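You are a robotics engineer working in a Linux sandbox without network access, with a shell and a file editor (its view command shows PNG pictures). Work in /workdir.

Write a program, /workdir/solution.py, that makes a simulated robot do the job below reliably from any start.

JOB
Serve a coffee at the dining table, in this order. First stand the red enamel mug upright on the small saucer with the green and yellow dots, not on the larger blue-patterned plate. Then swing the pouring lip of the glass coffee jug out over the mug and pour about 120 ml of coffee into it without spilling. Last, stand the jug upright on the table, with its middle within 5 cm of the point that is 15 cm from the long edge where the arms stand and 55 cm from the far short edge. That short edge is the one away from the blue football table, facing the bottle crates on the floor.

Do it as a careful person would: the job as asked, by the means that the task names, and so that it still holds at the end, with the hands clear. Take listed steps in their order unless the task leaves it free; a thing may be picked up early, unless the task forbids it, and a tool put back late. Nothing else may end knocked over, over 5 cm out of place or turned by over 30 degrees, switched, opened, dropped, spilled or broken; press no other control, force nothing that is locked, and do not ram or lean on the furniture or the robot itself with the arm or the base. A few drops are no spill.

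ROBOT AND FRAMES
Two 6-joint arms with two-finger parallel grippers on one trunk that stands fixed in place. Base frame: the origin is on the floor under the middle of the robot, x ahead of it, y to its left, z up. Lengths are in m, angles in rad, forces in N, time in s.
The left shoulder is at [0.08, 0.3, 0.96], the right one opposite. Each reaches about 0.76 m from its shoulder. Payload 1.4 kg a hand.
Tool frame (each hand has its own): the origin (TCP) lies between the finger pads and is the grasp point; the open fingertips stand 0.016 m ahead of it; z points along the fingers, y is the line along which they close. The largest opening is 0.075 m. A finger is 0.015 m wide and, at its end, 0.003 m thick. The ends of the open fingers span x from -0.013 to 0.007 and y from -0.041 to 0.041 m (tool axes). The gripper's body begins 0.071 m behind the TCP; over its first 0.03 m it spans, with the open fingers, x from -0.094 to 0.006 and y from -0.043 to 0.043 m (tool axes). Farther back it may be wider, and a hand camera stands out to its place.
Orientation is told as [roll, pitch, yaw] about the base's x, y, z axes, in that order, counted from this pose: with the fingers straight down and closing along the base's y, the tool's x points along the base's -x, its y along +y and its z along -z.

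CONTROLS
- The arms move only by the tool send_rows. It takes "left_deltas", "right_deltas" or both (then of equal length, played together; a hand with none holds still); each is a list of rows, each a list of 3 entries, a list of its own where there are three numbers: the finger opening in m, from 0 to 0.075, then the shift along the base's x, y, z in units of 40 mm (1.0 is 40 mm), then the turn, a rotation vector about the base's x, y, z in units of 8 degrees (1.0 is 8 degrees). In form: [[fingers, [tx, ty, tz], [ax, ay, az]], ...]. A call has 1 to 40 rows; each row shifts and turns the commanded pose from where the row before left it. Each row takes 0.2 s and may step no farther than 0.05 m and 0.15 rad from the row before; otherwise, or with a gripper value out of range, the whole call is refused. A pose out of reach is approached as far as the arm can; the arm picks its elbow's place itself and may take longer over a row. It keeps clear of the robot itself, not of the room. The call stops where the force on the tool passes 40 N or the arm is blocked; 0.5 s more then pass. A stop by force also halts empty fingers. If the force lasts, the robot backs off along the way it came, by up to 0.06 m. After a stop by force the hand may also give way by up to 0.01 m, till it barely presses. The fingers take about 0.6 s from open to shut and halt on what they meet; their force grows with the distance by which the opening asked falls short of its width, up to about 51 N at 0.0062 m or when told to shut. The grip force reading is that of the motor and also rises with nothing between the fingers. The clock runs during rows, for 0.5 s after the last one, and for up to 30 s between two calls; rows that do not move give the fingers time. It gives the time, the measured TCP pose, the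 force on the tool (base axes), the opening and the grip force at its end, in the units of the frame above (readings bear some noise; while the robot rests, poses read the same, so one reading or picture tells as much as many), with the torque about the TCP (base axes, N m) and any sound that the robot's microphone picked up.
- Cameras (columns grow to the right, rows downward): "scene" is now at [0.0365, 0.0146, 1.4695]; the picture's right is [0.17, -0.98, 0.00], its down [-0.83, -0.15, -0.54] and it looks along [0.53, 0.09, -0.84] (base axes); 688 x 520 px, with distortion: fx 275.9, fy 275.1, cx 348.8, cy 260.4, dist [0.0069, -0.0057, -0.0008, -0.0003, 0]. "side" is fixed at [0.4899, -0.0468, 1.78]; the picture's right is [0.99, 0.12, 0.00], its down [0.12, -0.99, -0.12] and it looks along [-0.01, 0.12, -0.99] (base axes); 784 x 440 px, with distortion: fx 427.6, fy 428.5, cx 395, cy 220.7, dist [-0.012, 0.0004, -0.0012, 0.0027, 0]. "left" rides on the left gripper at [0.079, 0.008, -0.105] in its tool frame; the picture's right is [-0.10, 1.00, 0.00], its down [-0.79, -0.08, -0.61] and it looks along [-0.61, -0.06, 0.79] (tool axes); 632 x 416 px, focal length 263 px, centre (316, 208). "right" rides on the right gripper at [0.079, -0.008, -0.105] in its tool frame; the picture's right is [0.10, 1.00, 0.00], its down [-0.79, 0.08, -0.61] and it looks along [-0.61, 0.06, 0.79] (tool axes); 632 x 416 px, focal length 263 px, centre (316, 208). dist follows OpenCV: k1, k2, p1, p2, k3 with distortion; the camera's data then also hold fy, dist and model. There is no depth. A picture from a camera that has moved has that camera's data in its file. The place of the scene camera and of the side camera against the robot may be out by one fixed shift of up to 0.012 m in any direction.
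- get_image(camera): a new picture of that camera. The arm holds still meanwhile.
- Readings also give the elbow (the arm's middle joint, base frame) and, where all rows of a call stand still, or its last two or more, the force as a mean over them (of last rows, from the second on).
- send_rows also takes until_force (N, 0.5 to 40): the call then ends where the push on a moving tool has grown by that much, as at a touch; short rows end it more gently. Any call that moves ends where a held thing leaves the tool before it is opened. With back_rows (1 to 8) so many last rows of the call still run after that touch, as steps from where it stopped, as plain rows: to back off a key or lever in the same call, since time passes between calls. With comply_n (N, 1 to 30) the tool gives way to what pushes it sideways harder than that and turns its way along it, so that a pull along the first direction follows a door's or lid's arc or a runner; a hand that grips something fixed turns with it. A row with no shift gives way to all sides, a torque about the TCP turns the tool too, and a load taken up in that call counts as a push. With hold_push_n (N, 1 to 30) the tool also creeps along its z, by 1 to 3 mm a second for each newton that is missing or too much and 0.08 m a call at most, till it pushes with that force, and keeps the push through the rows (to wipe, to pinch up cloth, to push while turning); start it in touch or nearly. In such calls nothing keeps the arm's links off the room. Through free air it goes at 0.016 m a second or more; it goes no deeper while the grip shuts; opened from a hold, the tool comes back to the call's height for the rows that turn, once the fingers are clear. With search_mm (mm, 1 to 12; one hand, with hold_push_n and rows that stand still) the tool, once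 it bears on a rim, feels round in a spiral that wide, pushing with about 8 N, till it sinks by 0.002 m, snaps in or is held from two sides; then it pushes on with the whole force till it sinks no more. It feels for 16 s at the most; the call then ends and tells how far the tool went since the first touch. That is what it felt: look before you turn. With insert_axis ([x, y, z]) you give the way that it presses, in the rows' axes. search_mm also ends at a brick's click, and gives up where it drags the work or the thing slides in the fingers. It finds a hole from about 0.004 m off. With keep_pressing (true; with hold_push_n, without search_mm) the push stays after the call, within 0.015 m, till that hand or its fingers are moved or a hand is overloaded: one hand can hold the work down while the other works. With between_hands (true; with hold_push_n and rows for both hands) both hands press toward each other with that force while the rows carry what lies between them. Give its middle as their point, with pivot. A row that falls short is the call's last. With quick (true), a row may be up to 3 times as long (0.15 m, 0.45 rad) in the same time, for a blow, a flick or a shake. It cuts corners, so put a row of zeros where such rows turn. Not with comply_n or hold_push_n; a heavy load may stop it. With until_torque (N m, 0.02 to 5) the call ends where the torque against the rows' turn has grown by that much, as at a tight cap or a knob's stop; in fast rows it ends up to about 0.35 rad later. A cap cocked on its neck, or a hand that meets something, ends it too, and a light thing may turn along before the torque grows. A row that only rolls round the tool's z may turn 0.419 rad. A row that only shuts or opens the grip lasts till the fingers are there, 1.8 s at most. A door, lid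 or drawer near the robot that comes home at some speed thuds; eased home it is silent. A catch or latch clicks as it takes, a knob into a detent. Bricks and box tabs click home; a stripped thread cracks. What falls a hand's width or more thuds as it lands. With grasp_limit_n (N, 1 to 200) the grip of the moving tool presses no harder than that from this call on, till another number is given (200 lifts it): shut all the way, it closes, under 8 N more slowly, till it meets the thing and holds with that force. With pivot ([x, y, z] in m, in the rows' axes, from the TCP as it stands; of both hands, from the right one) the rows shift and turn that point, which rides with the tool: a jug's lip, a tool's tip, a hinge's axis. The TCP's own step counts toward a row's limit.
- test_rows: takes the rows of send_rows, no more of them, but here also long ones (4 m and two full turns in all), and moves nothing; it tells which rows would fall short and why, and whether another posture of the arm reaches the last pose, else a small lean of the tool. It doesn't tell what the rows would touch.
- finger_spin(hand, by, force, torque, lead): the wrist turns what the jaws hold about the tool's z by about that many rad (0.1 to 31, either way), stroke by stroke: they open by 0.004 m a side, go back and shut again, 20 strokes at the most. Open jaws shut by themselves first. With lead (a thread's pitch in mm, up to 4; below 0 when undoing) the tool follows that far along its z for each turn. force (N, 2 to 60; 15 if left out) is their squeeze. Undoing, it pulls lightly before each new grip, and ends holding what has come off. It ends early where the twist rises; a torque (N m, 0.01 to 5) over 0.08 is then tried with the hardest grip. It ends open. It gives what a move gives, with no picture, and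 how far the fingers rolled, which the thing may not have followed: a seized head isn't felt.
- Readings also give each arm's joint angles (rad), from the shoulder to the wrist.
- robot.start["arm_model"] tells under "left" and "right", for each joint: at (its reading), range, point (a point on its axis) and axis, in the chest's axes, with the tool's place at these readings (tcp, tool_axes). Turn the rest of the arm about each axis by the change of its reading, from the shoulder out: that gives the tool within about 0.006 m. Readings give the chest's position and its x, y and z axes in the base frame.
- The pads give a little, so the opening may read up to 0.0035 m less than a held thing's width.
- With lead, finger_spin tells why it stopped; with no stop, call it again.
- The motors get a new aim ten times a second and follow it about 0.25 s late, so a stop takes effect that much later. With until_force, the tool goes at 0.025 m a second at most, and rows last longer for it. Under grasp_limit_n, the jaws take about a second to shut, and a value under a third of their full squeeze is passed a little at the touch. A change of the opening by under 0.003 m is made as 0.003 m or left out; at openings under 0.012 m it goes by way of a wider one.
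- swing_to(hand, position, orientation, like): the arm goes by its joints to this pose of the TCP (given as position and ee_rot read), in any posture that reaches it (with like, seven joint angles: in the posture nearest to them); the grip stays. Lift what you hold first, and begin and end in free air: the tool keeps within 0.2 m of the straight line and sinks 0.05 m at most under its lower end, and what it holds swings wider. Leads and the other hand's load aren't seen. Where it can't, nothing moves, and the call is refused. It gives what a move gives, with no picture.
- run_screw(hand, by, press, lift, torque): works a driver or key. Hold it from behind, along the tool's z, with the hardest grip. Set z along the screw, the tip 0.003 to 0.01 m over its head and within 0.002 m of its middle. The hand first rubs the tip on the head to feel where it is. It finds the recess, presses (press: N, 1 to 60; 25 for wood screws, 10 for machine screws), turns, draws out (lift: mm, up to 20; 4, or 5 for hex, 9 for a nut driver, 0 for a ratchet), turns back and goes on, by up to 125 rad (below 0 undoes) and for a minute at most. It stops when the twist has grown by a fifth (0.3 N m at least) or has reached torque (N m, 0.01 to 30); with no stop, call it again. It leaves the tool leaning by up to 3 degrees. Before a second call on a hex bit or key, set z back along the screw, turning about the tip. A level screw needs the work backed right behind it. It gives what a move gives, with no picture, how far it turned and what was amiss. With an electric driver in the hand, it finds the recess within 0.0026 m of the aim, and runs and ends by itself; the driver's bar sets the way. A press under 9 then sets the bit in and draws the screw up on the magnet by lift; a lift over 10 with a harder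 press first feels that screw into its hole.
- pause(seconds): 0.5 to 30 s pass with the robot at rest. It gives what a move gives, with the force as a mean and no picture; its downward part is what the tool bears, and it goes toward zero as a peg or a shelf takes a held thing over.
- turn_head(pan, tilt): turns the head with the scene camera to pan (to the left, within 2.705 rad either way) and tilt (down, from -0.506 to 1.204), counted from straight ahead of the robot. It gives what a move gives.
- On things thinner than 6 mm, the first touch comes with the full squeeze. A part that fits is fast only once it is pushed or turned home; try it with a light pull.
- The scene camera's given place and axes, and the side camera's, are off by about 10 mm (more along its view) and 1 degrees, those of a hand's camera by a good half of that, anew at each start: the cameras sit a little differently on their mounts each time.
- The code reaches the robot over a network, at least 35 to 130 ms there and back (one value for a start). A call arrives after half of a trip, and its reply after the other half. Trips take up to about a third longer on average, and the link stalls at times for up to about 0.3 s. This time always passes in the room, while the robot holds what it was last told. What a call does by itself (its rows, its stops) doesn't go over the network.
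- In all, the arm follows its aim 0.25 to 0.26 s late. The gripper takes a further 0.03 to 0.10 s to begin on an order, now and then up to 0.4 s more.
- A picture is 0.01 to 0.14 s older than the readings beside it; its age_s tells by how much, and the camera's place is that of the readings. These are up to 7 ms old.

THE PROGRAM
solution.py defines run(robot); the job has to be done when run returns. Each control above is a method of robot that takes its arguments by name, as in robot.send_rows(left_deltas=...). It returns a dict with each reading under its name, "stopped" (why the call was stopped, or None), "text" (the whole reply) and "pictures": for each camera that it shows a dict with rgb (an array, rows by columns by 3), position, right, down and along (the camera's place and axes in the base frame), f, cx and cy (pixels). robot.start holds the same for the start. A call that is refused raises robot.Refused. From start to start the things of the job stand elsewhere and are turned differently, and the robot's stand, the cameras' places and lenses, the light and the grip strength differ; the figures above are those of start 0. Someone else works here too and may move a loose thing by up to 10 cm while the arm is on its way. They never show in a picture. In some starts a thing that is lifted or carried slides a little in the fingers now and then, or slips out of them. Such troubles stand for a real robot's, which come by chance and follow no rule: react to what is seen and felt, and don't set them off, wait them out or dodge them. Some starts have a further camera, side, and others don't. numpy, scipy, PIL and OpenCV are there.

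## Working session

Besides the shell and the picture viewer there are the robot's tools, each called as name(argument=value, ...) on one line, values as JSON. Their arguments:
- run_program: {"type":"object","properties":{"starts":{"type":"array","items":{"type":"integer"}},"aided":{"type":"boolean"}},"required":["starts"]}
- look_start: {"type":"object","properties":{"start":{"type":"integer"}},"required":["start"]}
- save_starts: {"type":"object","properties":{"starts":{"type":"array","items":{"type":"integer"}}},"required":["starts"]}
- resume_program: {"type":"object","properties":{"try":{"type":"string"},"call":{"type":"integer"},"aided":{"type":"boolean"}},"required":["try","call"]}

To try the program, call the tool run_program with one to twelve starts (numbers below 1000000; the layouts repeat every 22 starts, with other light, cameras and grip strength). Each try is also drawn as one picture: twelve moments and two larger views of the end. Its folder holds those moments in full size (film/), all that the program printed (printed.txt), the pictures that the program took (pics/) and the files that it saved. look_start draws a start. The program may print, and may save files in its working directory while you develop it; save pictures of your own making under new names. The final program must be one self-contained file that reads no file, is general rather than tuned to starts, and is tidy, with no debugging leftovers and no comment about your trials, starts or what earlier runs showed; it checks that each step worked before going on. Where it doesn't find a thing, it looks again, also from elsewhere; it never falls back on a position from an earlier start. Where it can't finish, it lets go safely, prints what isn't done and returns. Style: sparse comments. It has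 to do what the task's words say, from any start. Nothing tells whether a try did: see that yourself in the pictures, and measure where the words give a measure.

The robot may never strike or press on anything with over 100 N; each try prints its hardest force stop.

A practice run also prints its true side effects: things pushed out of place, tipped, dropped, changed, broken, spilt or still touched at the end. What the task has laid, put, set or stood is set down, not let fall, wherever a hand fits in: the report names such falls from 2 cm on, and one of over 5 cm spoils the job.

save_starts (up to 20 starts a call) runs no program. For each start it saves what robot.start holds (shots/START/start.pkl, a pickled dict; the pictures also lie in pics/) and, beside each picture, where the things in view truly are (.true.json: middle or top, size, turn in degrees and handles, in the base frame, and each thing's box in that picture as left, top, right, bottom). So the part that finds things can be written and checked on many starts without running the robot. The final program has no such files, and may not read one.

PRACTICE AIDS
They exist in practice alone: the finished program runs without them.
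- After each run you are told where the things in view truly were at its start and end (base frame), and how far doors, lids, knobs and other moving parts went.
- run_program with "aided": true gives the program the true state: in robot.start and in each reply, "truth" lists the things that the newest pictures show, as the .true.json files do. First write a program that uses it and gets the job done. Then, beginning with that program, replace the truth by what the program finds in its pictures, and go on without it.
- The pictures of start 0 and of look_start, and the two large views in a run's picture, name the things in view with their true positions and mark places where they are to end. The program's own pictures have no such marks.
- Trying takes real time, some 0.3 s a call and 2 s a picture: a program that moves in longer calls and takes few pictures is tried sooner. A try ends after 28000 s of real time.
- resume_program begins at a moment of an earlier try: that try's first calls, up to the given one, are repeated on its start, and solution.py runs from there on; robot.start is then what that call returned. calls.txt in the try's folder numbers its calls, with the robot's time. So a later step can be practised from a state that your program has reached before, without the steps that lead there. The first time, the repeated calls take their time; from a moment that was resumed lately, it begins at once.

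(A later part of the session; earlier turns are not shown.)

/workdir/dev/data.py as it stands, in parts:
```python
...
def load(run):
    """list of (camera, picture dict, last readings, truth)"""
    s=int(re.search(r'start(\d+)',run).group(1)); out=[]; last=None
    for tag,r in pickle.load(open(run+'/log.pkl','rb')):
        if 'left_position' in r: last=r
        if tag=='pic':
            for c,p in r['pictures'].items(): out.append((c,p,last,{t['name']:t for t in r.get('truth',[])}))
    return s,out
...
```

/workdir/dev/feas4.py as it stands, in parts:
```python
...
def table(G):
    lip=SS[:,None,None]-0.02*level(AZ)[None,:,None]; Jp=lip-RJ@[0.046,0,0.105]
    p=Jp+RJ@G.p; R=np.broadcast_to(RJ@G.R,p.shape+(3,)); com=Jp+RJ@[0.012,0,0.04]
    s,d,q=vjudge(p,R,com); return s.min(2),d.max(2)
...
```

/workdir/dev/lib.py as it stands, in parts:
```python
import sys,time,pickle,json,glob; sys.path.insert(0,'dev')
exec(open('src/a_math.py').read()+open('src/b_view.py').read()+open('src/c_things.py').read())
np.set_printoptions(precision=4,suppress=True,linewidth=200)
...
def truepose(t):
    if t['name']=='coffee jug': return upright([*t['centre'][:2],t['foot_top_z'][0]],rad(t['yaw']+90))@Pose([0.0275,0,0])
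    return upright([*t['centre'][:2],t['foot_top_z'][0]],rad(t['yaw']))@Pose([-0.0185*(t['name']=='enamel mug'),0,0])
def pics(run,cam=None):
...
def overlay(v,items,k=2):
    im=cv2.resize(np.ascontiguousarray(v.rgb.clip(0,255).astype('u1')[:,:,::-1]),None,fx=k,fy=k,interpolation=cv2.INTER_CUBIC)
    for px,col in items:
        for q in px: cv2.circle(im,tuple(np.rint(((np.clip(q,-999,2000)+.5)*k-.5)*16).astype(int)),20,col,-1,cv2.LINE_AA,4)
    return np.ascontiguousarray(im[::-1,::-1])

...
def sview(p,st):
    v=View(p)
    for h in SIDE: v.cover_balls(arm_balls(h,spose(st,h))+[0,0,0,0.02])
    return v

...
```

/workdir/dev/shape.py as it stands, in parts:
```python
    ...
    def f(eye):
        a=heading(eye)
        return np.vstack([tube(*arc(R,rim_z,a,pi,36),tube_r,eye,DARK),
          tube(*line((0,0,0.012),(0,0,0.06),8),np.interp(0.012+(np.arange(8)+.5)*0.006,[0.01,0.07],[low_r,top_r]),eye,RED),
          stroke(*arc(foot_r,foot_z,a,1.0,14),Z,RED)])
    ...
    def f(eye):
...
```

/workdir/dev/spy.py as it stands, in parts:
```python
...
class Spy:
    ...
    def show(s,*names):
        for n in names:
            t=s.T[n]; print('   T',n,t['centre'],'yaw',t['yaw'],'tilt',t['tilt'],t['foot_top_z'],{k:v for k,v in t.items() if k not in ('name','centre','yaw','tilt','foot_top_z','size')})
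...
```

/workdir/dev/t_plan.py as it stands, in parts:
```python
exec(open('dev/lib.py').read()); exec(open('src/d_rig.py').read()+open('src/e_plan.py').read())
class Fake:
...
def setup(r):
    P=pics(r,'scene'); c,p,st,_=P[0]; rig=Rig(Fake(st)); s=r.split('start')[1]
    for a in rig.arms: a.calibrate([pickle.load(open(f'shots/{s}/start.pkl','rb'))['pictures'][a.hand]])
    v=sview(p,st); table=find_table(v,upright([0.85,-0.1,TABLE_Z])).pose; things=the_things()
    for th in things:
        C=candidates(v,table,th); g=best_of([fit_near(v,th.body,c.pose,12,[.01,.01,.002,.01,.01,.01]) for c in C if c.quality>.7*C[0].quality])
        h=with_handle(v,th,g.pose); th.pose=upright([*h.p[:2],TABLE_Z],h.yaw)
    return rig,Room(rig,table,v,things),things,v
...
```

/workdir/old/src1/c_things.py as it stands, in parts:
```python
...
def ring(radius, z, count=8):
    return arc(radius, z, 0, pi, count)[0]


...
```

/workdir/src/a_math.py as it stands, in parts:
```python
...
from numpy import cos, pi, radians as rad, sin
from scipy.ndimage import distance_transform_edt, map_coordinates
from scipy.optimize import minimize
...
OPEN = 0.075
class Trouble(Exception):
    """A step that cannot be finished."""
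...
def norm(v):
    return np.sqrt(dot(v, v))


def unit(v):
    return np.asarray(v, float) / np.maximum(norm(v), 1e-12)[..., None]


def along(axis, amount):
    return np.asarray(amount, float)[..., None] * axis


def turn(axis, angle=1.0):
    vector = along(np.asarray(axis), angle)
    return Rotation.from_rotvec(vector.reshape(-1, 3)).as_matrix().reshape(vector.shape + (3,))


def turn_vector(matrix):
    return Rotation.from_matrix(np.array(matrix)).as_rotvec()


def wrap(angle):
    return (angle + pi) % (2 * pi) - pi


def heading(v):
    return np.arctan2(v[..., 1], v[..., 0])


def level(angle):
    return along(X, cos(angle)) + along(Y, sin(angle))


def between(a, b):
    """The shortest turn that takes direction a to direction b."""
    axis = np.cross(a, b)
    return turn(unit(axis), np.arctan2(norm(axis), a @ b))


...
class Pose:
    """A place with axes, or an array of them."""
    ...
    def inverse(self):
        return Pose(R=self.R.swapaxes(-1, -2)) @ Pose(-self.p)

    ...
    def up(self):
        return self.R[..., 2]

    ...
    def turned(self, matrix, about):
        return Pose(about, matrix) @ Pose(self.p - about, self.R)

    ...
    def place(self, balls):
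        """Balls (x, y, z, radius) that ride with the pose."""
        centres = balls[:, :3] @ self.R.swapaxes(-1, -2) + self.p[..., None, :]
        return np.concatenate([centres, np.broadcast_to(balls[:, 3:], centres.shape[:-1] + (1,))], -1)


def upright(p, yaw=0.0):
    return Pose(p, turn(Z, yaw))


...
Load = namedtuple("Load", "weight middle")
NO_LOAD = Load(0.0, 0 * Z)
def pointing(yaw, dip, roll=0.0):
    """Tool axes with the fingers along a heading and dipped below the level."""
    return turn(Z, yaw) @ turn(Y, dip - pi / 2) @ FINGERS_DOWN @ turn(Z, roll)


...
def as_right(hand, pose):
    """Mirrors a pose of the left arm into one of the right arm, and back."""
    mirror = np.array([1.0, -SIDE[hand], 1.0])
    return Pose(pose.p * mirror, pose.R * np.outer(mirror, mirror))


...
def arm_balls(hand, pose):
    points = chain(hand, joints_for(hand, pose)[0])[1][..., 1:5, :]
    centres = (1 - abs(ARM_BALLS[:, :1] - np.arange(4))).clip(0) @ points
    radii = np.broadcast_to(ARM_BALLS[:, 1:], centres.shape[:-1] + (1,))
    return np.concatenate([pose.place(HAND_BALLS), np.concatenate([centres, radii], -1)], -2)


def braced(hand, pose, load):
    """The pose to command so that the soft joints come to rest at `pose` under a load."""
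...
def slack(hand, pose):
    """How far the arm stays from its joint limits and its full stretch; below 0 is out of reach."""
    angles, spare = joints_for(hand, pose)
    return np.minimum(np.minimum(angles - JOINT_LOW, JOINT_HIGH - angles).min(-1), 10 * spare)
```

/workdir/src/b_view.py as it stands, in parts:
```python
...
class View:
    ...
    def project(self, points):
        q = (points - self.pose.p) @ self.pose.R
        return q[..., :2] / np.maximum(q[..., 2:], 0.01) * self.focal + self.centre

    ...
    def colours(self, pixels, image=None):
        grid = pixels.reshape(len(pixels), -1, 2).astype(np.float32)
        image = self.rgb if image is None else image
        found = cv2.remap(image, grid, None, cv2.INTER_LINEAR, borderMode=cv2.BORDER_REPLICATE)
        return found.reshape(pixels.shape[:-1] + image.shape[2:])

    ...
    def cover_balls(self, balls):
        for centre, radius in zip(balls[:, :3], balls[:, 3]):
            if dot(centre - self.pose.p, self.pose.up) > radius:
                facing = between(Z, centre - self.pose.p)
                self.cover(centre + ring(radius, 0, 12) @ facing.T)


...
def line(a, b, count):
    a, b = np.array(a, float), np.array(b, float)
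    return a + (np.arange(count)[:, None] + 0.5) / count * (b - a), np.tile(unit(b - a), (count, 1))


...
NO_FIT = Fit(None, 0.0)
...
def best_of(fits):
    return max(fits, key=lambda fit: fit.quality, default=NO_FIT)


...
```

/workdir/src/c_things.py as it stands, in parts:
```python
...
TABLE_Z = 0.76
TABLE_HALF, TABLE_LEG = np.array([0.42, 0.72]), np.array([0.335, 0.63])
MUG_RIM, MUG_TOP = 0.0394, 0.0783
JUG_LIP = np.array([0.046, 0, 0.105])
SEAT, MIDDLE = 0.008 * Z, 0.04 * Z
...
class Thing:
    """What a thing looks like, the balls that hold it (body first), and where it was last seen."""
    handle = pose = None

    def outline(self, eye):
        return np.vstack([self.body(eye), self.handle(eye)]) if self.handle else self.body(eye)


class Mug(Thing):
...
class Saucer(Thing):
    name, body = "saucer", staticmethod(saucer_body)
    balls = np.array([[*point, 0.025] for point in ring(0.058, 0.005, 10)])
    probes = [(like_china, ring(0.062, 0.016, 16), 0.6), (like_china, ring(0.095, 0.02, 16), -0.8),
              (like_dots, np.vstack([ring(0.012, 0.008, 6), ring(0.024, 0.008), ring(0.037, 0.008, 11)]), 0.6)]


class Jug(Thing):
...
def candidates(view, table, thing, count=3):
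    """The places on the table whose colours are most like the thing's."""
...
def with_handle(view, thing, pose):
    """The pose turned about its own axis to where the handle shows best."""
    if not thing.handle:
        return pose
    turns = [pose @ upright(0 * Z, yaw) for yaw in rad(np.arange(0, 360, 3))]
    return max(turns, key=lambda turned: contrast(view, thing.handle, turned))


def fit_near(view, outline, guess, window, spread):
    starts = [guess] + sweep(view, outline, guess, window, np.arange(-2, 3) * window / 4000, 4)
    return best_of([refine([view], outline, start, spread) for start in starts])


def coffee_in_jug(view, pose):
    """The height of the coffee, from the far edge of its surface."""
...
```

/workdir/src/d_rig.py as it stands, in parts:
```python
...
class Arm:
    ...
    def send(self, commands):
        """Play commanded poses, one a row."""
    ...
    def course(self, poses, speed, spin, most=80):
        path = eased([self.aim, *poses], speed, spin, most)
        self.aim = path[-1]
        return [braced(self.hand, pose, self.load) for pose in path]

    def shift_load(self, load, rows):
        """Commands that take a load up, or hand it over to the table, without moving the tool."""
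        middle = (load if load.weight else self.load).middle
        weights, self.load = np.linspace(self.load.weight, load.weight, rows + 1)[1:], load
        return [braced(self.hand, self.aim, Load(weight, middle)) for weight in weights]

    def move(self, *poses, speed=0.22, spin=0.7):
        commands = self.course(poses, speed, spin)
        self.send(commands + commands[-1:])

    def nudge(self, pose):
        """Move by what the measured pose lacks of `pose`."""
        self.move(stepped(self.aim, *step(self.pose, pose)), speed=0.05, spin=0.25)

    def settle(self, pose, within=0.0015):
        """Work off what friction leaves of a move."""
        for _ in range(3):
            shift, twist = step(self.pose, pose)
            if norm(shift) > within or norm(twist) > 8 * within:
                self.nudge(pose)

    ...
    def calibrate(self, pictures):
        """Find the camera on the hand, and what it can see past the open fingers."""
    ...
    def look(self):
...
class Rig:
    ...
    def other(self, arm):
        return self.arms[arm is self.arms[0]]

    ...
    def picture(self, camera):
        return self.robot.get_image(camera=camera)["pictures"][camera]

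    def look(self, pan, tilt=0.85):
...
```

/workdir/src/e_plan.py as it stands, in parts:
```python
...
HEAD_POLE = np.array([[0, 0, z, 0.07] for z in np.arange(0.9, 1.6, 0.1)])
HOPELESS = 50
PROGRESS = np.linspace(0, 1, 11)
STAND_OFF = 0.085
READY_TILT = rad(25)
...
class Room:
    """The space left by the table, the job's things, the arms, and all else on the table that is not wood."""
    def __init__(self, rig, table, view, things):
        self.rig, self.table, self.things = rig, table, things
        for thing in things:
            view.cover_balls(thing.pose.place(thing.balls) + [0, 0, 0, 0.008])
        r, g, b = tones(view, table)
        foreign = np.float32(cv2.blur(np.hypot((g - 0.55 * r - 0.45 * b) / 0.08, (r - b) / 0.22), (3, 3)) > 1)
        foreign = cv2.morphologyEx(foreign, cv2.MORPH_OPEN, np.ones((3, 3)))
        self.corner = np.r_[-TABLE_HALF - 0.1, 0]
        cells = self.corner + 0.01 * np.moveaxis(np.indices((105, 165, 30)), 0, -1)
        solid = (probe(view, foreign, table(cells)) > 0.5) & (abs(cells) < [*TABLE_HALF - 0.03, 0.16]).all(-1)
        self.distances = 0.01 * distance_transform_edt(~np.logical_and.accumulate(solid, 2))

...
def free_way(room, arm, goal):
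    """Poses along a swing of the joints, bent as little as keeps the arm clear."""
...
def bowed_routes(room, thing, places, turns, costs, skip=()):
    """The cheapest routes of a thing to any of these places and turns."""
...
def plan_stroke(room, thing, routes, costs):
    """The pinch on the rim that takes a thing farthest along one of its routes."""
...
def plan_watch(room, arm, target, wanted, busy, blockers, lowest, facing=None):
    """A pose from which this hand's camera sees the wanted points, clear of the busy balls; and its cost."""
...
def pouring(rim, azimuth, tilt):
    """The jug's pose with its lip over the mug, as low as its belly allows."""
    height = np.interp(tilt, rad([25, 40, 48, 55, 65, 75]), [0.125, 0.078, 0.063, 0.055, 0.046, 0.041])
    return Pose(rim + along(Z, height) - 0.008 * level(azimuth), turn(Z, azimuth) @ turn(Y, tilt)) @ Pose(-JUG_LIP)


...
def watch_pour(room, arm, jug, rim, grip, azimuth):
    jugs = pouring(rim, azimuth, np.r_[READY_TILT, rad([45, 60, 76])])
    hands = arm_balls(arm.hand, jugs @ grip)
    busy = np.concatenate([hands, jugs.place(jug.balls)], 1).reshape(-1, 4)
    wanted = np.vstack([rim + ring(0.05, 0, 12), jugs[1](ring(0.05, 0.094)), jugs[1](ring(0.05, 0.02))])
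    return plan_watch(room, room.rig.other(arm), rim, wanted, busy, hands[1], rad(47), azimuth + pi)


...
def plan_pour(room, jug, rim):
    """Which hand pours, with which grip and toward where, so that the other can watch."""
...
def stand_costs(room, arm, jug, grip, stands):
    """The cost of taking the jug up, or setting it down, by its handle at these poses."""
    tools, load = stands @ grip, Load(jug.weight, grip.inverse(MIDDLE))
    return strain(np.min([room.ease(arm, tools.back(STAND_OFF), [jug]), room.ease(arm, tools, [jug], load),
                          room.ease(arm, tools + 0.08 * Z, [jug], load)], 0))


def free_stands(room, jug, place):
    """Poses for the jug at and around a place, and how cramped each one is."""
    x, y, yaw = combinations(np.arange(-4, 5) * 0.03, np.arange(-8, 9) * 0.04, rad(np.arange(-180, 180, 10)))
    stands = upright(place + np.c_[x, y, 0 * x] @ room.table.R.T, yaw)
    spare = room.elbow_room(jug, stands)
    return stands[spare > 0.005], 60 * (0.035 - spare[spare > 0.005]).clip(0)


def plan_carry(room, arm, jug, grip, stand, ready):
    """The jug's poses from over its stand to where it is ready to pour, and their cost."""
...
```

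View /workdir/v/a.png

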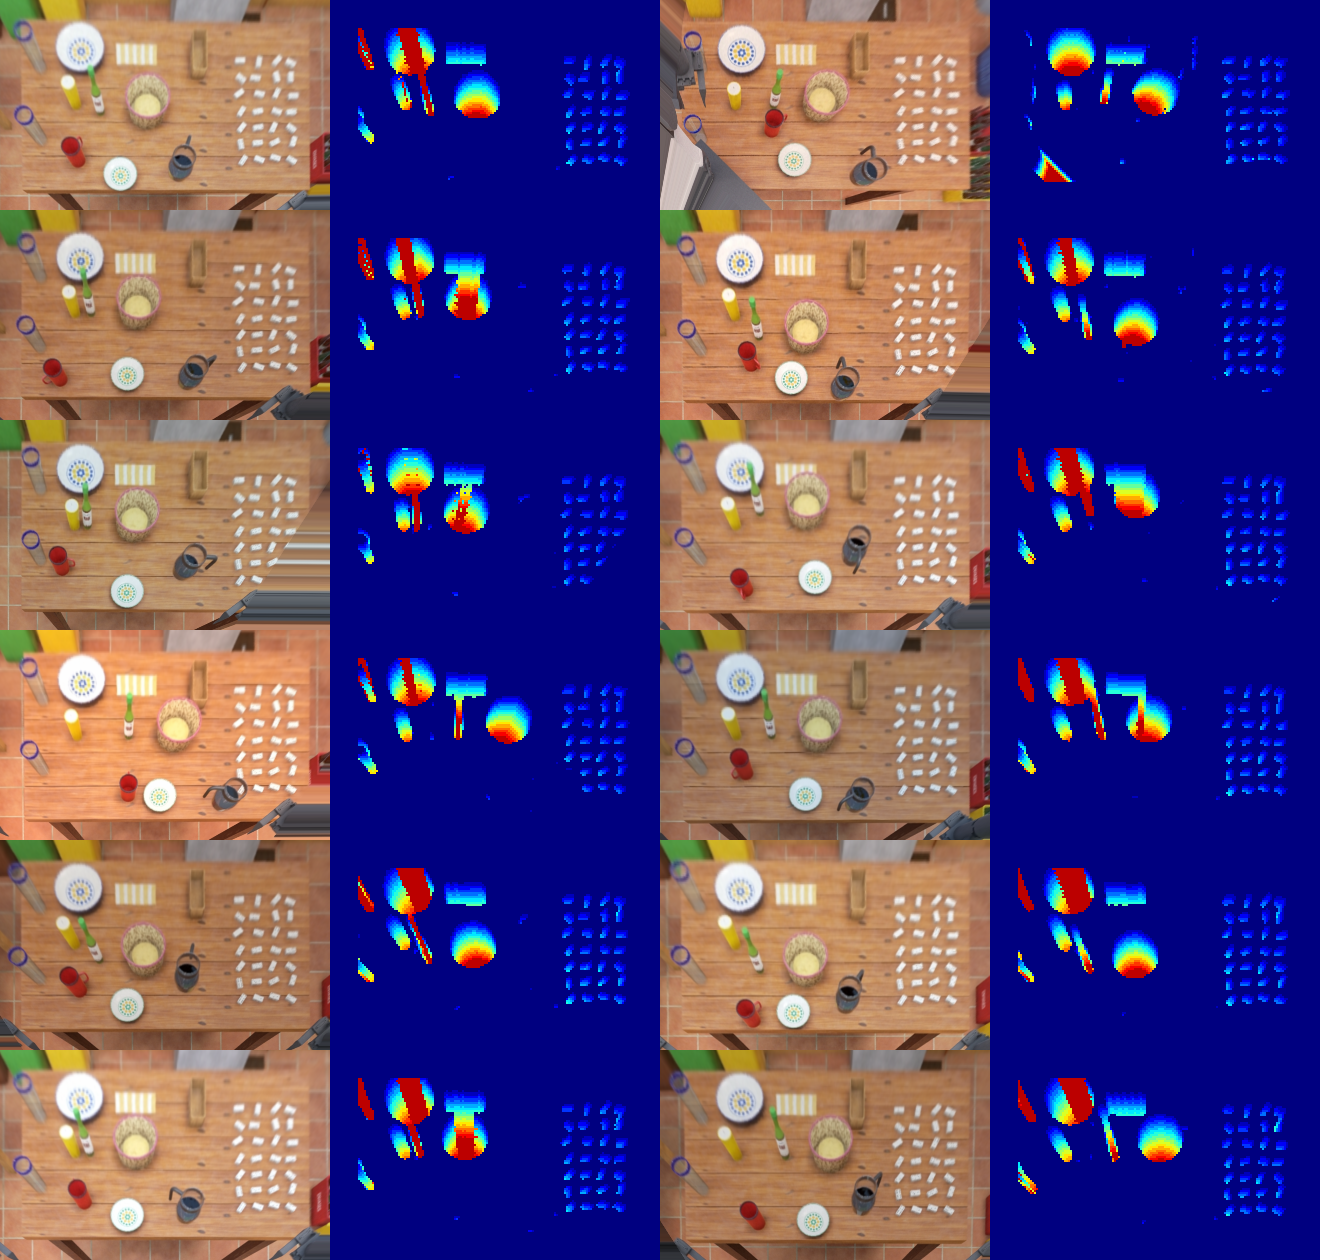

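```bash
cd /workdir && python3 - <<'E'
s=open('src/e_plan.py').read()
s=s.replace("+ [0, 0, 0, 0.008])","+ [0, 0, 0, 0.014])")
s=s.replace('''        self.distances = 0.01''','''        solid[..., 0] = binary_opening(solid[..., 0], np.ones((2, 2))) & (table(cells[:, :, 0])[..., 0] > TRUNK_FRONT)
        self.distances = 0.01''')
s=s.replace("HOPELESS = 50","TRUNK_FRONT = 0.22\nHOPELESS = 50")
open('src/e_plan.py','w').write(s)
s=open('src/a_math.py').read().replace("import distance_transform_edt","import binary_opening, distance_transform_edt")
open('src/a_math.py','w').write(s)
s=open('src/c_things.py').read()
s+='''

def coffee_in_mug(view, pose):
    """The millilitres in the mug, from where the far wall turns from dark to red."""
    heights = np.arange(0.002, 0.07, 0.0005)
    facing = heading(pose.inverse(view.pose.p))
    wall = pose(ring(MUG_BORE, 0, 72)[27:45] @ turn(Z, facing + pi).T + along(Z, heights)[:, None])
    rgb = view.colours(view.project(wall))
    red = np.median(rgb[..., 0] - rgb[..., 1], axis=1)
    steps = red[8:] - red[:-8]
    if steps.max() < 0.4 * red[-40:].mean():
        return 0.0
    height = np.average(heights[4:-4], weights=(steps - 0.6 * steps.max()).clip(0))
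    return max(0.0, 1e6 * pi * MUG_BORE ** 2 * (height - MUG_FLOOR))
'''
s=s.replace("MUG_RIM, MUG_TOP = 0.0394, 0.0783","MUG_RIM, MUG_TOP, MUG_BORE, MUG_FLOOR = 0.0394, 0.0783, 0.0365, 0.004")
open('src/c_things.py','w').write(s)
E
cat > src/f_job.py <<'E'

# ---------------------------------------------------------------- the job

WANTED_ML = 120
ML_PER_RAD = 690
JUG_GOAL = np.r_[np.array([0.15, 0.55]) - TABLE_HALF, 0]
SCENE_SPREAD = [0.01, 0.01, 0.002, 0.01, 0.01, 0.01]
HAND_SPREAD = [0.04] * 3 + [0.08] * 3


def on_table(pose, height=0.0):
    return upright([*pose.p[:2], TABLE_Z + height], pose.yaw)


def apart(a, b):
    return norm((a.p - b.p)[..., :2])


def as_seen(route, start, seen):
    """A route from `start`, moved to where a hand sees that start."""
    return Pose(route.p - start.p + seen.p, route.R @ start.R.T @ seen.R)


class Job:
    def __init__(self, robot):
        self.rig = Rig(robot)
        self.things = self.mug, self.saucer, self.jug = Mug(), Saucer(), Jug()
        self.table = self.room = self.onset = None
        self.poured, self.served, self.setbacks = 0.0, False, 0

    # ------------------------------------------------------------ looking

    def begin(self):
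        for arm in self.rig.arms:
            pictures = [self.rig.robot.start["pictures"][arm.hand]]
            arm.move(arm.aim + 0.08 * Z)
            pictures.append(self.rig.picture(arm.hand))
            arm.move(self.parked(arm))
            arm.calibrate([*pictures, self.rig.picture(arm.hand)])

    def find_table(self):
        best = NO_FIT
        for pan in (0, -0.2, 0.2, -0.4, 0.4):
            view = self.rig.look(pan)
            stated = view.pose
            fit = find_table(view, upright([0.85, -0.1, TABLE_Z]))
            if fit.quality > best.quality:
                best, self.pan, mount = fit, pan, stated.inverse @ view.pose
            if best.quality > 0.33:
                break
        if best.quality < 0.2:
            raise Trouble("the table's edges are not to be seen")
        self.table, self.rig.head_mount = best.pose, mount

    def spot(self, view, thing):
        """The thing in a view of the whole table."""
        guesses = [fit.pose for fit in candidates(view, self.table, thing)]
        guesses += [known.pose for known in (thing, self.mug) if known.pose and known in (thing, self.mug if thing is self.saucer else thing)]
        fit = best_of([fit_near(view, thing.body, on_table(guess), 12, SCENE_SPREAD) for guess in guesses])
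        return on_table(with_handle(view, thing, fit.pose)) if fit.quality > thing.plain else None

    def survey(self):
        """Park both arms and find everything anew, turning the head where something does not show."""
        for arm in self.rig.arms:
            self.travel(arm, self.parked(arm))
        if not self.table:
            self.find_table()
        whole = self.rig.look(self.pan)
        for thing in self.things:
            views = (self.rig.look(self.pan + pan) if pan else whole for pan in (0, 0.35, -0.35, 0.7, -0.7))
            view, pose = next(((view, pose) for view in views if (pose := self.spot(view, thing))), (None, None))
            if not pose:
                raise Trouble(f"the {thing.name} is not to be seen standing on the table")
            thing.pose = pose
            if thing is self.jug and self.onset is None:
                self.onset = rad(57 - 700 * (coffee_in_jug(view, pose) - 0.044))
        if apart(self.mug.pose, self.saucer.pose) < 0.05:
            self.mug.pose += SEAT
        self.room = Room(self.rig, self.table, whole, self.things)

    def see(self, view, thing, guess, window, least=0.4):
        """The thing near where it is expected, as a hand's camera sees it."""
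        fit = fit_near(view, thing.outline, guess, window, HAND_SPREAD)
        if fit.quality < least or norm(fit.pose.up - guess.up) > 0.3:
            raise Trouble(f"the {thing.name} is not where it was expected")
        return fit.pose

    # ------------------------------------------------------------ moving and gripping

    @staticmethod
    def parked(arm):
        return as_right(arm.hand, Pose([0.21, -0.47, 0.97], pointing(-0.85, rad(84))))

    def travel(self, arm, goal, opening=OPEN):
        arm.opening = opening
        if norm(goal.p - arm.aim.p) > 0.001:
            arm.move(*(free_way(self.room, arm, goal) if self.room else [goal]))

    def take(self, arm, thing, grip, opening, widths):
        """Steer the fingers to a grip and shut them. Gives the thing's pose as this arm sees it, and the grip it got."""
        self.travel(arm, (thing.pose @ grip).back(STAND_OFF), opening)
        seen = self.see(arm.look(), thing, thing.pose, 80)
        if apart(seen, thing.pose) > 0.045 + 0.01 * self.setbacks or abs(wrap(seen.yaw - thing.pose.yaw)) > 0.4:
            raise Trouble(f"the {thing.name} has been moved")
        for back in (0.045, 0.018, 0):
            arm.settle((seen @ grip).back(back))
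            before, seen = seen, self.see(arm.look(), thing, seen, 20)
            if norm((seen @ grip).p - (before @ grip).p) > 0.008 + 0.3 * back:
                raise Trouble(f"the {thing.name} has shifted")
        arm.grip(0)
        view = arm.look()
        seen = self.see(view, thing, seen, 20)
        held = seen.inverse @ view.hand
        if not widths[0] < arm.width < widths[1] or norm(held.p - grip.p) > 0.012:
            raise Trouble(f"the grip on the {thing.name} is not sound")
        return seen, held

    def carry(self, arm, thing, held, route, land, speed=0.08, spin=0.4):
        """Take a thing along a route in one call, lifting it first and setting it down if it is to land."""
        commands = [] if arm.load.weight else arm.shift_load(Load(thing.weight, held.inverse(MIDDLE)), 4)
        commands += arm.course([pose @ held for pose in route], speed, spin, 33 - len(commands))
        arm.send(commands + (arm.shift_load(NO_LOAD, 6) if land else []) + [braced(arm.hand, arm.aim, arm.load)])

    def let_go(self, arm):
        arm.load = NO_LOAD
        if not arm.opening:
            arm.grip(0.036)
        if arm.opening < OPEN:
            arm.move(arm.aim.back(STAND_OFF), speed=0.1)
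            arm.opening = OPEN

    def shift(self, thing, stroke, onto_saucer=False):
        """Move a thing by its rim."""
        arm = stroke.arm
        seen, held = self.take(arm, thing, stroke.grip, 0.04, (0.002, 0.012))
        route = as_seen(stroke.route, thing.pose, seen)
        aloft = route + thing.lift * Z
        self.carry(arm, thing, held, [*aloft] + [route[-1]] * (not onto_saucer), not onto_saucer)
        if onto_saucer:
            try:
                self.seat_mug(arm, held, stroke.route[-1] + thing.lift * Z)
            finally:
                if arm.load.weight and arm.width > 0.002:
                    self.carry(arm, thing, held, [*aloft[::-1], route[0]], True)
        self.let_go(arm)

    # ------------------------------------------------------------ the mug

    def seat_mug(self, arm, held, over):
        """Lower the mug into the saucer's well while the other hand's camera sees both."""
        watcher, saucer, self.mug.pose = self.rig.other(arm), self.saucer.pose, over
        hand = arm_balls(arm.hand, arm.pose)
        wanted = np.vstack([saucer(ring(0.09, 0.02, 12)), over(ring(0.05, MUG_TOP))])
        self.travel(watcher, plan_watch(self.room, watcher, saucer(MIDDLE), wanted, hand, hand[1:], rad(32))[0])
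        mug = arm.pose @ held.inverse
        for height, window in ((0.018, 90), (0.008, 20), (-0.002, 20)):
            view = watcher.look()
            mug = self.see(view, self.mug, mug, window, 0.3)
            view.cover_balls(mug.place(self.mug.balls))
            saucer = self.see(view, self.saucer, saucer, window, 0.3)
            if norm(saucer.p - mug.p) > 0.13:
                raise Trouble("the saucer has been moved")
            right = between(mug.up, unit(saucer.up + 0.3 * Z))
            shift, mug = saucer(SEAT + height * Z) - mug.p, Pose(saucer(SEAT + height * Z), right @ mug.R)
            goal = arm.pose.turned(right, (arm.pose @ held.inverse).p) + shift
            if window > 20:
                arm.move(goal + max(0, -shift[2]) * Z, speed=0.05)
            arm.settle(goal) if height > 0 else arm.nudge(goal)
        arm.send(arm.shift_load(NO_LOAD, 2))

    def place_mug(self):
        mug, saucer = self.mug, self.saucer
        if apart(mug.pose, saucer.pose) < 0.016:
            return True
        turns = rad(np.arange(-105, 106, 15))
        toward_jug = abs(cos(mug.pose.yaw + turns - self.table.yaw - pi / 2))
        routes = bowed_routes(self.room, mug, saucer.pose(SEAT), turns, 0.3 * abs(turns) + toward_jug ** 2, [saucer])
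        stroke = plan_stroke(self.room, mug, *routes)
        if not stroke.whole:
            stroke.route.p[:, 2] = TABLE_Z
        self.shift(mug, stroke, stroke.whole)
        return False

    # ------------------------------------------------------------ the coffee

    def bring_jug(self, stands, costs):
        """One stroke by the rim toward the best of these poses."""
        turns = wrap(stands.yaw - self.jug.pose.yaw)
        turns, i = np.r_[turns, turns - 2 * pi * np.sign(turns)], np.tile(np.arange(len(turns)), 2)
        costs = costs[i] + 0.9 * abs(turns) + 7 * apart(stands, self.jug.pose)[i]
        best = np.argsort(costs)[:150]
        routes = bowed_routes(self.room, self.jug, stands.p[i[best]], turns[best], costs[best])
        self.shift(self.jug, plan_stroke(self.room, self.jug, *routes))

    def serve(self):
        if self.served:
            return True
        if not self.place_mug():
            return False
        room, jug, rim = self.room, self.jug, self.mug.pose(MUG_TOP * Z)
        _, arm, grip, azimuth = plan = plan_pour(room, jug, rim)
        ready = pouring(rim, azimuth, READY_TILT)
        route, cost = plan_carry(room, arm, jug, grip, jug.pose, ready)
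        if cost + stand_costs(room, arm, jug, grip, jug.pose) > 4 + self.strokes:
            stands, cramped = free_stands(room, jug, jug.pose.p)
            self.strokes += 1
            self.bring_jug(stands, cramped + 2 * stand_costs(room, arm, jug, grip, stands) + 0.7 * abs(wrap(stands.yaw - azimuth)))
            return False
        seen, held = self.take(arm, jug, grip, 0.036, (0.012, 0.0195))
        stand, offset = jug.pose, seen.p - jug.pose.p
        try:
            self.carry(arm, jug, held, as_seen(route, stand, seen), False)
            jug.pose = ready
            self.pour(plan, held)
        finally:
            if arm.width > 0.005:
                self.put_jug(plan, held, offset)
        return False

    def in_hand(self, arm, held):
        """The grip on the jug as it is now."""
        view = arm.look()
        guess = view.hand @ held.inverse
        guesses = [guess.turned(turn(view.hand.R[:, 1], angle), view.hand.p) for angle in (0, -0.25, 0.25, -0.5, 0.5)]
        fit = best_of([fit_near(view, self.jug.outline, guess, 20, HAND_SPREAD) for guess in guesses])
        return fit.pose.inverse @ view.hand if fit.quality > 0.4 else held

    def pour(self, plan, held):
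        _, arm, grip, azimuth = plan
        watcher, mug, jug = self.rig.other(arm), self.mug.pose, None
        self.travel(watcher, watch_pour(self.room, arm, self.jug, mug(MUG_TOP * Z), grip, azimuth)[0])
        held, tilt, window = self.in_hand(arm, held), READY_TILT, 90
        while True:
            rest = self.onset - rad(11)
            for _ in range(5):
                view = watcher.look()
                mug = self.see(view, self.mug, mug, window, 0.3)
                jug = self.see(view, self.jug, jug or arm.pose @ held.inverse, window, 0.3)
                self.poured, window = coffee_in_mug(view, mug), 25
                if self.poured > WANTED_ML - 10:
                    self.served = True
                    return
                goal = pouring(mug(MUG_TOP * Z), azimuth, rest)
                miss, tilted = goal(JUG_LIP) - jug(JUG_LIP), rest - tilt
                if norm(miss) < 0.004 and not tilted:
                    break
                about = level(azimuth + pi / 2)
                lip = (arm.aim @ held.inverse)(JUG_LIP)
                arm.move(arm.aim.turned(turn(about, tilted), lip) + miss, speed=0.05, spin=0.2)
                jug, tilt = jug.turned(turn(about, tilted), jug(JUG_LIP)) + miss, rest
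            else:
                raise Trouble("the lip does not come over the mug")
            self.dose(arm, held, azimuth, rest, min(WANTED_ML - self.poured, 75))
            window = 25

    def dose(self, arm, held, azimuth, rest, amount):
        """Tip briskly past the onset, since a trickle would run down the glass; pour on evenly; tip back."""
        start = self.onset + rad(4.5)
        peak = start + amount / ML_PER_RAD
        tilts = np.r_[np.linspace(rest, start, 4)[1:], np.linspace(start, peak, 2 + int(amount / 8))[1:], np.linspace(peak, rest, 4)[1:], rest, rest]
        jug = arm.aim @ held.inverse
        lip = jug(JUG_LIP)
        drop = pouring(lip, azimuth, tilts)(JUG_LIP) - pouring(lip, azimuth, rest)(JUG_LIP)
        arm.send(braced(arm.hand, arm.aim.turned(turn(level(azimuth + pi / 2), tilts - rest), lip) + drop, arm.load))
        self.onset += amount / ML_PER_RAD

    def put_jug(self, plan, held, offset):
        """Stand the jug on its goal, or as near to it as this hand can."""
        _, arm, grip, azimuth = plan
        room, jug, watcher = self.room, self.jug, self.rig.other(arm)
        held = self.in_hand(arm, held)
        ready = jug.pose + offset
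        arm.move(arm.aim + 0.02 * Z, ready @ held, speed=0.06, spin=0.3)
        self.travel(watcher, self.parked(watcher))
        goal = self.table(JUG_GOAL)
        stands, cramped = free_stands(room, jug, goal)
        stands += 0.014 * stands.R[..., 0]
        off = norm(stands.p - 0.014 * stands.R[..., 0] - goal)
        costs = cramped + stand_costs(room, arm, jug, held, stands) + 3 * (off > 0.001) + 10 * off + 0.5 * abs(wrap(stands.yaw - azimuth))
        ways = [(cost + costs[i], route, stands[i]) for i in np.argsort(costs)[:8]
                for route, cost in [plan_carry(room, arm, jug, held, stands[i], jug.pose)]]
        _, route, stand = min(ways, key=lambda way: way[0])
        arm.load = arm.load._replace(weight=arm.load.weight - 0.0098 * self.poured)
        self.carry(arm, jug, held, [*(route + offset)[::-1], stand + offset + 0.008 * Z, stand + offset], True)
        jug.pose = stand
        self.let_go(arm)

    def place_jug(self):
        goal = self.table(JUG_GOAL)
        if norm(self.jug.pose(-0.014 * X) - goal) < 0.018:
            return True
        yaws = self.jug.pose.yaw + rad(np.arange(-60, 61, 10))
        self.bring_jug(upright(goal + 0.014 * level(yaws), yaws), 0 * yaws)
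        return False

    # ------------------------------------------------------------ the whole

    def see_through(self, work):
        """Look and act until the step is seen to be done."""
        self.setbacks = self.strokes = 0
        for _ in range(12):
            try:
                if self.stale:
                    self.survey()
                self.stale = True
                if work():
                    self.stale = False
                    return True
            except Trouble as trouble:
                print(trouble)
                self.setbacks += 1
                for arm in self.rig.arms:
                    self.let_go(arm)
                if self.setbacks > 5:
                    break
        return False


def run(robot):
    job = Job(robot)
    job.stale = True
    steps = [(job.place_mug, "the mug is not on the saucer"), (job.serve, "the coffee is not poured"),
             (job.place_jug, "the jug is not in its place")]
    job.begin()
    while steps and job.see_through(steps[0][0]):
        steps.pop(0)
    for _, undone in steps:
        print("Not done:", undone)
E
python3 - <<'E'
s=open('/workdir/src/c_things.py').read()
s=s.replace('''    handle = pose = None
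''','''    handle, pose, plain = None, None, 0.5
''').replace('''    name, body = "saucer", staticmethod(saucer_body)
''','''    name, body, plain = "saucer", staticmethod(saucer_body), 0.38
''')
open('/workdir/src/c_things.py','w').write(s)
E
cat > dev/t_job.py <<'E'
exec(open('dev/t_plan.py').read().split("if __name__")[0]); exec(open('src/f_job.py').read())
LAY=json.load(open('dev/layouts.json'))
def D(x): return int(round(np.degrees(x)))
def PS(p): return '(%.2f %.2f %d)'%(*p.p[:2],D(p.yaw))
for r in sorted(glob.glob('runs/006_*'))+['runs/005_start0']:
    if len(sys.argv)>1 and r.split('start')[1] not in sys.argv[1:]: continue
    rig,room,things,v=setup(r); job=Job(Fake(rig.state)); job.rig=rig; job.room=room; job.table=room.table; job.things=job.mug,job.saucer,job.jug=things; job.strokes=0
    print('==',r[14:],'mug',PS(job.mug.pose),'sau',PS(job.saucer.pose),'jug',PS(job.jug.pose))
    def shift(thing,s,onto=False):
        print('  shift',thing.name,s.arm.hand,'cost %.1f'%s.cost,'dip',D(np.arcsin(-s.grip.up[2])),'head',D(heading((thing.pose@s.grip).up)),'->',PS(s.route[-1]),s.whole,'%.1fs'%(time.time()-t0)); thing.pose=s.route[-1]
    job.shift=shift
    class Done(Exception): pass
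    def take(arm,thing,grip,*a): return thing.pose,grip
    def carry(arm,thing,held,route,land):
        print('  carry',arm.hand,'from',PS(route[0]),'%.2f'%(route[0].p[2]-.76),'to',PS(route[-1]),'slack %.2f'%min(slack(arm.hand,p@held) for p in route),'%.1fs'%(time.time()-t0)); arm.load=NO_LOAD if land else Load(8.2,held.inverse(MIDDLE))
    def pour(plan,held):
        rim=job.mug.pose(MUG_TOP*Z); w,c=watch_pour(room,plan.arm,job.jug,rim,plan.grip,plan.azimuth); cam=w(rig.other(plan.arm).mount.p)-rim
        print('  pour',plan.arm.hand,'cost %.1f'%plan.cost,'az',D(plan.azimuth),'dip',D(np.arcsin(-plan.grip.up[2])),'watch %.1f'%c,'at',D(heading(cam)),'el',D(np.arcsin(cam[2]/norm(cam))),'d %.2f'%norm(cam)); job.served=True
    job.take=take; job.carry=carry; job.pour=pour; job.in_hand=lambda a,h:h; job.travel=lambda *a:0; job.let_go=lambda a:0
    for a in rig.arms: a.move=lambda *x,**k:0
    try:
      for w in (job.place_mug,job.serve,job.place_jug):
        for _ in range(7):
            t0=time.time()
            if w(): break
    except Trouble as e: print('  TROUBLE',e)
E
python3 dev/t_job.py
```

```text
== 10 mug (0.63 0.31 -30) sau (0.54 0.09 0) jug (0.56 -0.19 165)
  shift mug left cost 0.2 dip 50 head -30 -> (0.54 0.09 -15) True 0.8s
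  shift jug right cost 1.3 dip 50 head -15 -> (0.56 -0.19 110) True 0.8s
  carry right from (0.56 -0.19 110) 0.05 to (0.51 0.00 72) slack 0.36 0.1s
  pour right cost 1.7 az 72 dip 7 watch 0.8 at 127 el 47 d 0.35
  carry right from (0.51 0.00 72) 0.14 to (0.63 -0.29 90) slack 0.34 0.4s
== 11 mug (0.47 0.27 -18) sau (0.43 0.08 0) jug (0.61 -0.20 -129)
  shift mug left cost 0.3 dip 50 head -18 -> (0.43 0.08 42) True 0.9s
  shift jug right cost 4.7 dip 42 head 51 -> (0.63 -0.18 122) False 0.8s
  shift jug right cost 0.6 dip 50 head -28 -> (0.63 -0.18 100) True 0.8s
  carry right from (0.63 -0.18 100) 0.05 to (0.41 -0.01 78) slack 0.40 0.1s
  pour right cost 0.3 az 78 dip 14 watch 0.6 at 100 el 47 d 0.35
  carry right from (0.41 -0.01 78) 0.14 to (0.68 -0.13 80) slack 0.58 0.4s
== 13 mug (0.51 0.32 126) sau (0.52 -0.01 0) jug (0.51 -0.31 120)
  shift mug left cost 0.3 dip 50 head -64 -> (0.52 -0.01 171) True 0.8s
  shift jug right cost 1.1 dip 50 head -60 -> (0.54 -0.31 90) True 0.9s
  carry right from (0.54 -0.31 90) 0.05 to (0.48 -0.10 66) slack 0.33 0.2s
  pour right cost 0.6 az 66 dip 14 watch 0.9 at 126 el 47 d 0.35
  carry right from (0.48 -0.10 66) 0.14 to (0.57 -0.36 70) slack 0.32 0.4s
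== 17 mug (0.63 0.18 -135) sau (0.54 -0.02 0) jug (0.50 -0.27 -165)
  shift mug left cost 0.2 dip 50 head 45 -> (0.54 -0.02 -165) True 0.8s
  shift jug right cost 2.4 dip 50 head 25 -> (0.56 -0.27 90) True 0.9s
  carry right from (0.56 -0.27 90) 0.05 to (0.51 -0.10 66) slack 0.40 0.2s
  pour right cost 0.8 az 66 dip 14 watch 1.1 at 97 el 47 d 0.41
  carry right from (0.51 -0.10 66) 0.14 to (0.61 -0.35 70) slack 0.42 0.4s
== 19 mug (0.59 0.17 -96) sau (0.46 -0.15 0) jug (0.58 -0.43 87)
  shift mug left cost 0.4 dip 50 head 24 -> (0.46 -0.15 -171) True 0.7s
  carry right from (0.58 -0.43 87) 0.05 to (0.41 -0.23 60) slack 0.22 0.2s
  pour right cost 0.8 az 60 dip 14 watch 1.1 at 82 el 47 d 0.41
  carry right from (0.41 -0.23 60) 0.14 to (0.54 -0.50 60) slack 0.25 0.5s
== 2 mug (0.55 0.26 -174) sau (0.58 -0.08 0) jug (0.70 -0.27 0)
  shift mug left cost 0.1 dip 42 head -14 -> (0.58 -0.08 -174) True 0.9s
  shift jug right cost 0.9 dip 42 head 0 -> (0.70 -0.27 40) True 1.2s
  carry right from (0.70 -0.27 40) 0.05 to (0.53 -0.16 54) slack 0.45 0.4s
  pour right cost 1.2 az 54 dip 7 watch 1.3 at 94 el 47 d 0.41
  carry right from (0.53 -0.16 54) 0.14 to (0.60 -0.30 20) slack 0.35 0.7s
== 20 mug (0.53 -0.02 0) sau (0.50 -0.18 0) jug (0.48 -0.49 -98)
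  shift mug right cost 0.0 dip 50 head 0 -> (0.50 -0.18 0) True 0.8s
  shift jug right cost 2.2 dip 50 head -98 -> (0.48 -0.49 -10) True 1.3s
  carry right from (0.48 -0.49 -10) 0.05 to (0.45 -0.25 54) slack 0.35 0.4s
  pour right cost 0.9 az 54 dip 14 watch 1.2 at 83 el 47 d 0.41
  carry right from (0.45 -0.25 54) 0.14 to (0.55 -0.37 80) slack 0.33 0.7s
== 3 mug (0.68 0.27 141) sau (0.55 -0.03 0) jug (0.52 -0.28 -63)
  shift mug left cost 0.2 dip 50 head -39 -> (0.55 -0.03 171) True 0.8s
  shift jug right cost 1.9 dip 50 head -53 -> (0.52 -0.28 20) True 0.8s
  carry right from (0.52 -0.28 20) 0.05 to (0.51 -0.12 66) slack 0.44 0.2s
  pour right cost 0.8 az 66 dip 14 watch 1.1 at 116 el 47 d 0.41
  carry right from (0.51 -0.12 66) 0.14 to (0.59 -0.29 80) slack 0.37 0.4s
== 4 mug (0.63 0.44 -60) sau (0.53 0.20 0) jug (0.66 -0.08 168)
  shift mug left cost 0.3 dip 50 head -50 -> (0.53 0.20 -15) True 1.0s
  shift jug right cost 2.4 dip 42 head 8 -> (0.63 -0.12 -120) True 1.5s
  carry left from (0.63 -0.12 -120) 0.05 to (0.48 0.28 -54) slack 0.45 0.7s
  pour left cost 4.0 az -54 dip 14 watch 1.7 at -83 el 47 d 0.41
  carry left from (0.48 0.28 -54) 0.14 to (0.59 -0.17 -60) slack 0.45 1.0s
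== 5 mug (0.53 0.33 -48) sau (0.56 0.12 0) jug (0.61 -0.14 144)
  shift mug left cost 0.3 dip 50 head -38 -> (0.56 0.12 -3) True 0.8s
  shift jug right cost 3.4 dip 42 head -26 -> (0.58 -0.18 -90) True 1.5s
  carry left from (0.58 -0.18 -90) 0.05 to (0.51 0.20 -60) slack 0.47 0.5s
  pour left cost 3.6 az -60 dip 14 watch 1.3 at -90 el 47 d 0.41
  carry left from (0.51 0.20 -60) 0.14 to (0.64 -0.22 -90) slack 0.22 0.7s
== 6 mug (0.61 0.30 24) sau (0.52 0.09 0) jug (0.54 -0.20 -123)
  shift mug left cost 0.1 dip 50 head 24 -> (0.52 0.09 9) True 0.8s
  shift jug right cost 3.3 dip 50 head 67 -> (0.63 -0.16 120) True 0.9s
  carry right from (0.63 -0.16 120) 0.05 to (0.48 0.00 60) slack 0.32 0.1s
  pour right cost 0.9 az 60 dip 0 watch 0.9 at 115 el 47 d 0.35
  carry right from (0.48 0.00 60) 0.14 to (0.67 -0.23 20) slack 0.34 0.4s
  shift jug right cost 0.7 dip 50 head 10 -> (0.58 -0.27 20) True 0.8s
== 9 mug (0.59 0.39 51) sau (0.58 0.11 0) jug (0.67 -0.13 135)
  shift mug left cost 0.3 dip 50 head 51 -> (0.58 0.11 6) True 0.6s
  shift jug right cost 6.4 dip 42 head -35 -> (0.61 -0.16 -130) False 1.5s
  carry left from (0.61 -0.16 -130) 0.05 to (0.53 0.18 -54) slack 0.33 0.5s
  pour left cost 4.1 az -54 dip 14 watch 1.9 at -82 el 47 d 0.41
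  carry left from (0.53 0.18 -54) 0.14 to (0.66 -0.13 -60) slack 0.23 0.7s
== 0 mug (0.48 0.26 -42) sau (0.52 0.02 0) jug (0.71 -0.17 33)
  shift mug left cost 0.5 dip 58 head -52 -> (0.52 0.02 33) True 0.8s
  carry right from (0.71 -0.17 33) 0.05 to (0.48 -0.07 66) slack 0.63 0.1s
  pour right cost 0.7 az 66 dip 14 watch 1.0 at 128 el 47 d 0.35
  carry right from (0.48 -0.07 66) 0.14 to (0.78 -0.16 70) slack 0.61 0.4s
```

```bash
cd /workdir && python3 - <<'E'
import sys; sys.argv=['x']
exec(open('dev/t_plan.py').read().split("if __name__")[0]); exec(open('src/f_job.py').read())
for r in ['runs/005_start0','runs/006_start11']:
    rig,room,things,v=setup(r); T=pics(r)[-1][3]; t=T['dining table']; TT=upright(t['top'],rad(t['yaw']))
    print(room.table.p,np.degrees(room.table.yaw),TT.p,room.table(JUG_GOAL),TT(JUG_GOAL),things[2].pose.p,truepose(T['coffee jug']).p)
E
```

```text
[0.8383 0.1397 0.76  ] 46.190327419150364 [0.813 0.177 0.76 ] [ 0.774  -0.1728  0.76  ] [ 0.7423 -0.1341  0.76  ] [ 0.7057 -0.1693  0.76  ] [ 0.6858 -0.1516  0.76  ]
[0.7463 0.1699 0.76  ] 45.23856092374541 [0.742 0.177 0.76 ] [ 0.6769 -0.1415  0.76  ] [ 0.6713 -0.1341  0.76  ] [ 0.614  -0.1984  0.76  ] [ 0.6043 -0.1901  0.76  ]
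```

```bash
cd /workdir && cat > dev/t_tab.py <<'E'
exec(open('dev/lib.py').read())
ims=[]
for r in ['runs/005_start0']:
    P=pics(r); T=P[-1][3]; t=T['dining table']; TT=upright(t['top'],rad(t['yaw'])); c,p,st,_=P[0]
    v=sview(p,st); s=v.pose; f=find_table(v,upright([0.85,-0.1,TABLE_Z])); print(f.quality,v.pose.p-s.p,np.degrees(turn_vector(v.pose.R@s.R.T)))
    corners = TABLE_HALF * np.array([[-1, -1], [1, -1], [1, 1], [-1, 1], [-1, -1]])
    e=np.vstack([line([*a, 0], [*b, 0], 25)[0] for a, b in zip(corners, corners[1:])])
    v.rgb=v.rgb*(1-0.5*v.covered[...,None])
    ims.append(overlay(v,[(v.project(f.pose(e)),(0,255,0))])[::-1,::-1])
cv2.imwrite('v/a.png',np.vstack(ims))
E
python3 dev/t_tab.py
```

```text
0.37024957 [-0.     -0.      0.0082] [-0.3774 -0.8467 -0.    ]
```

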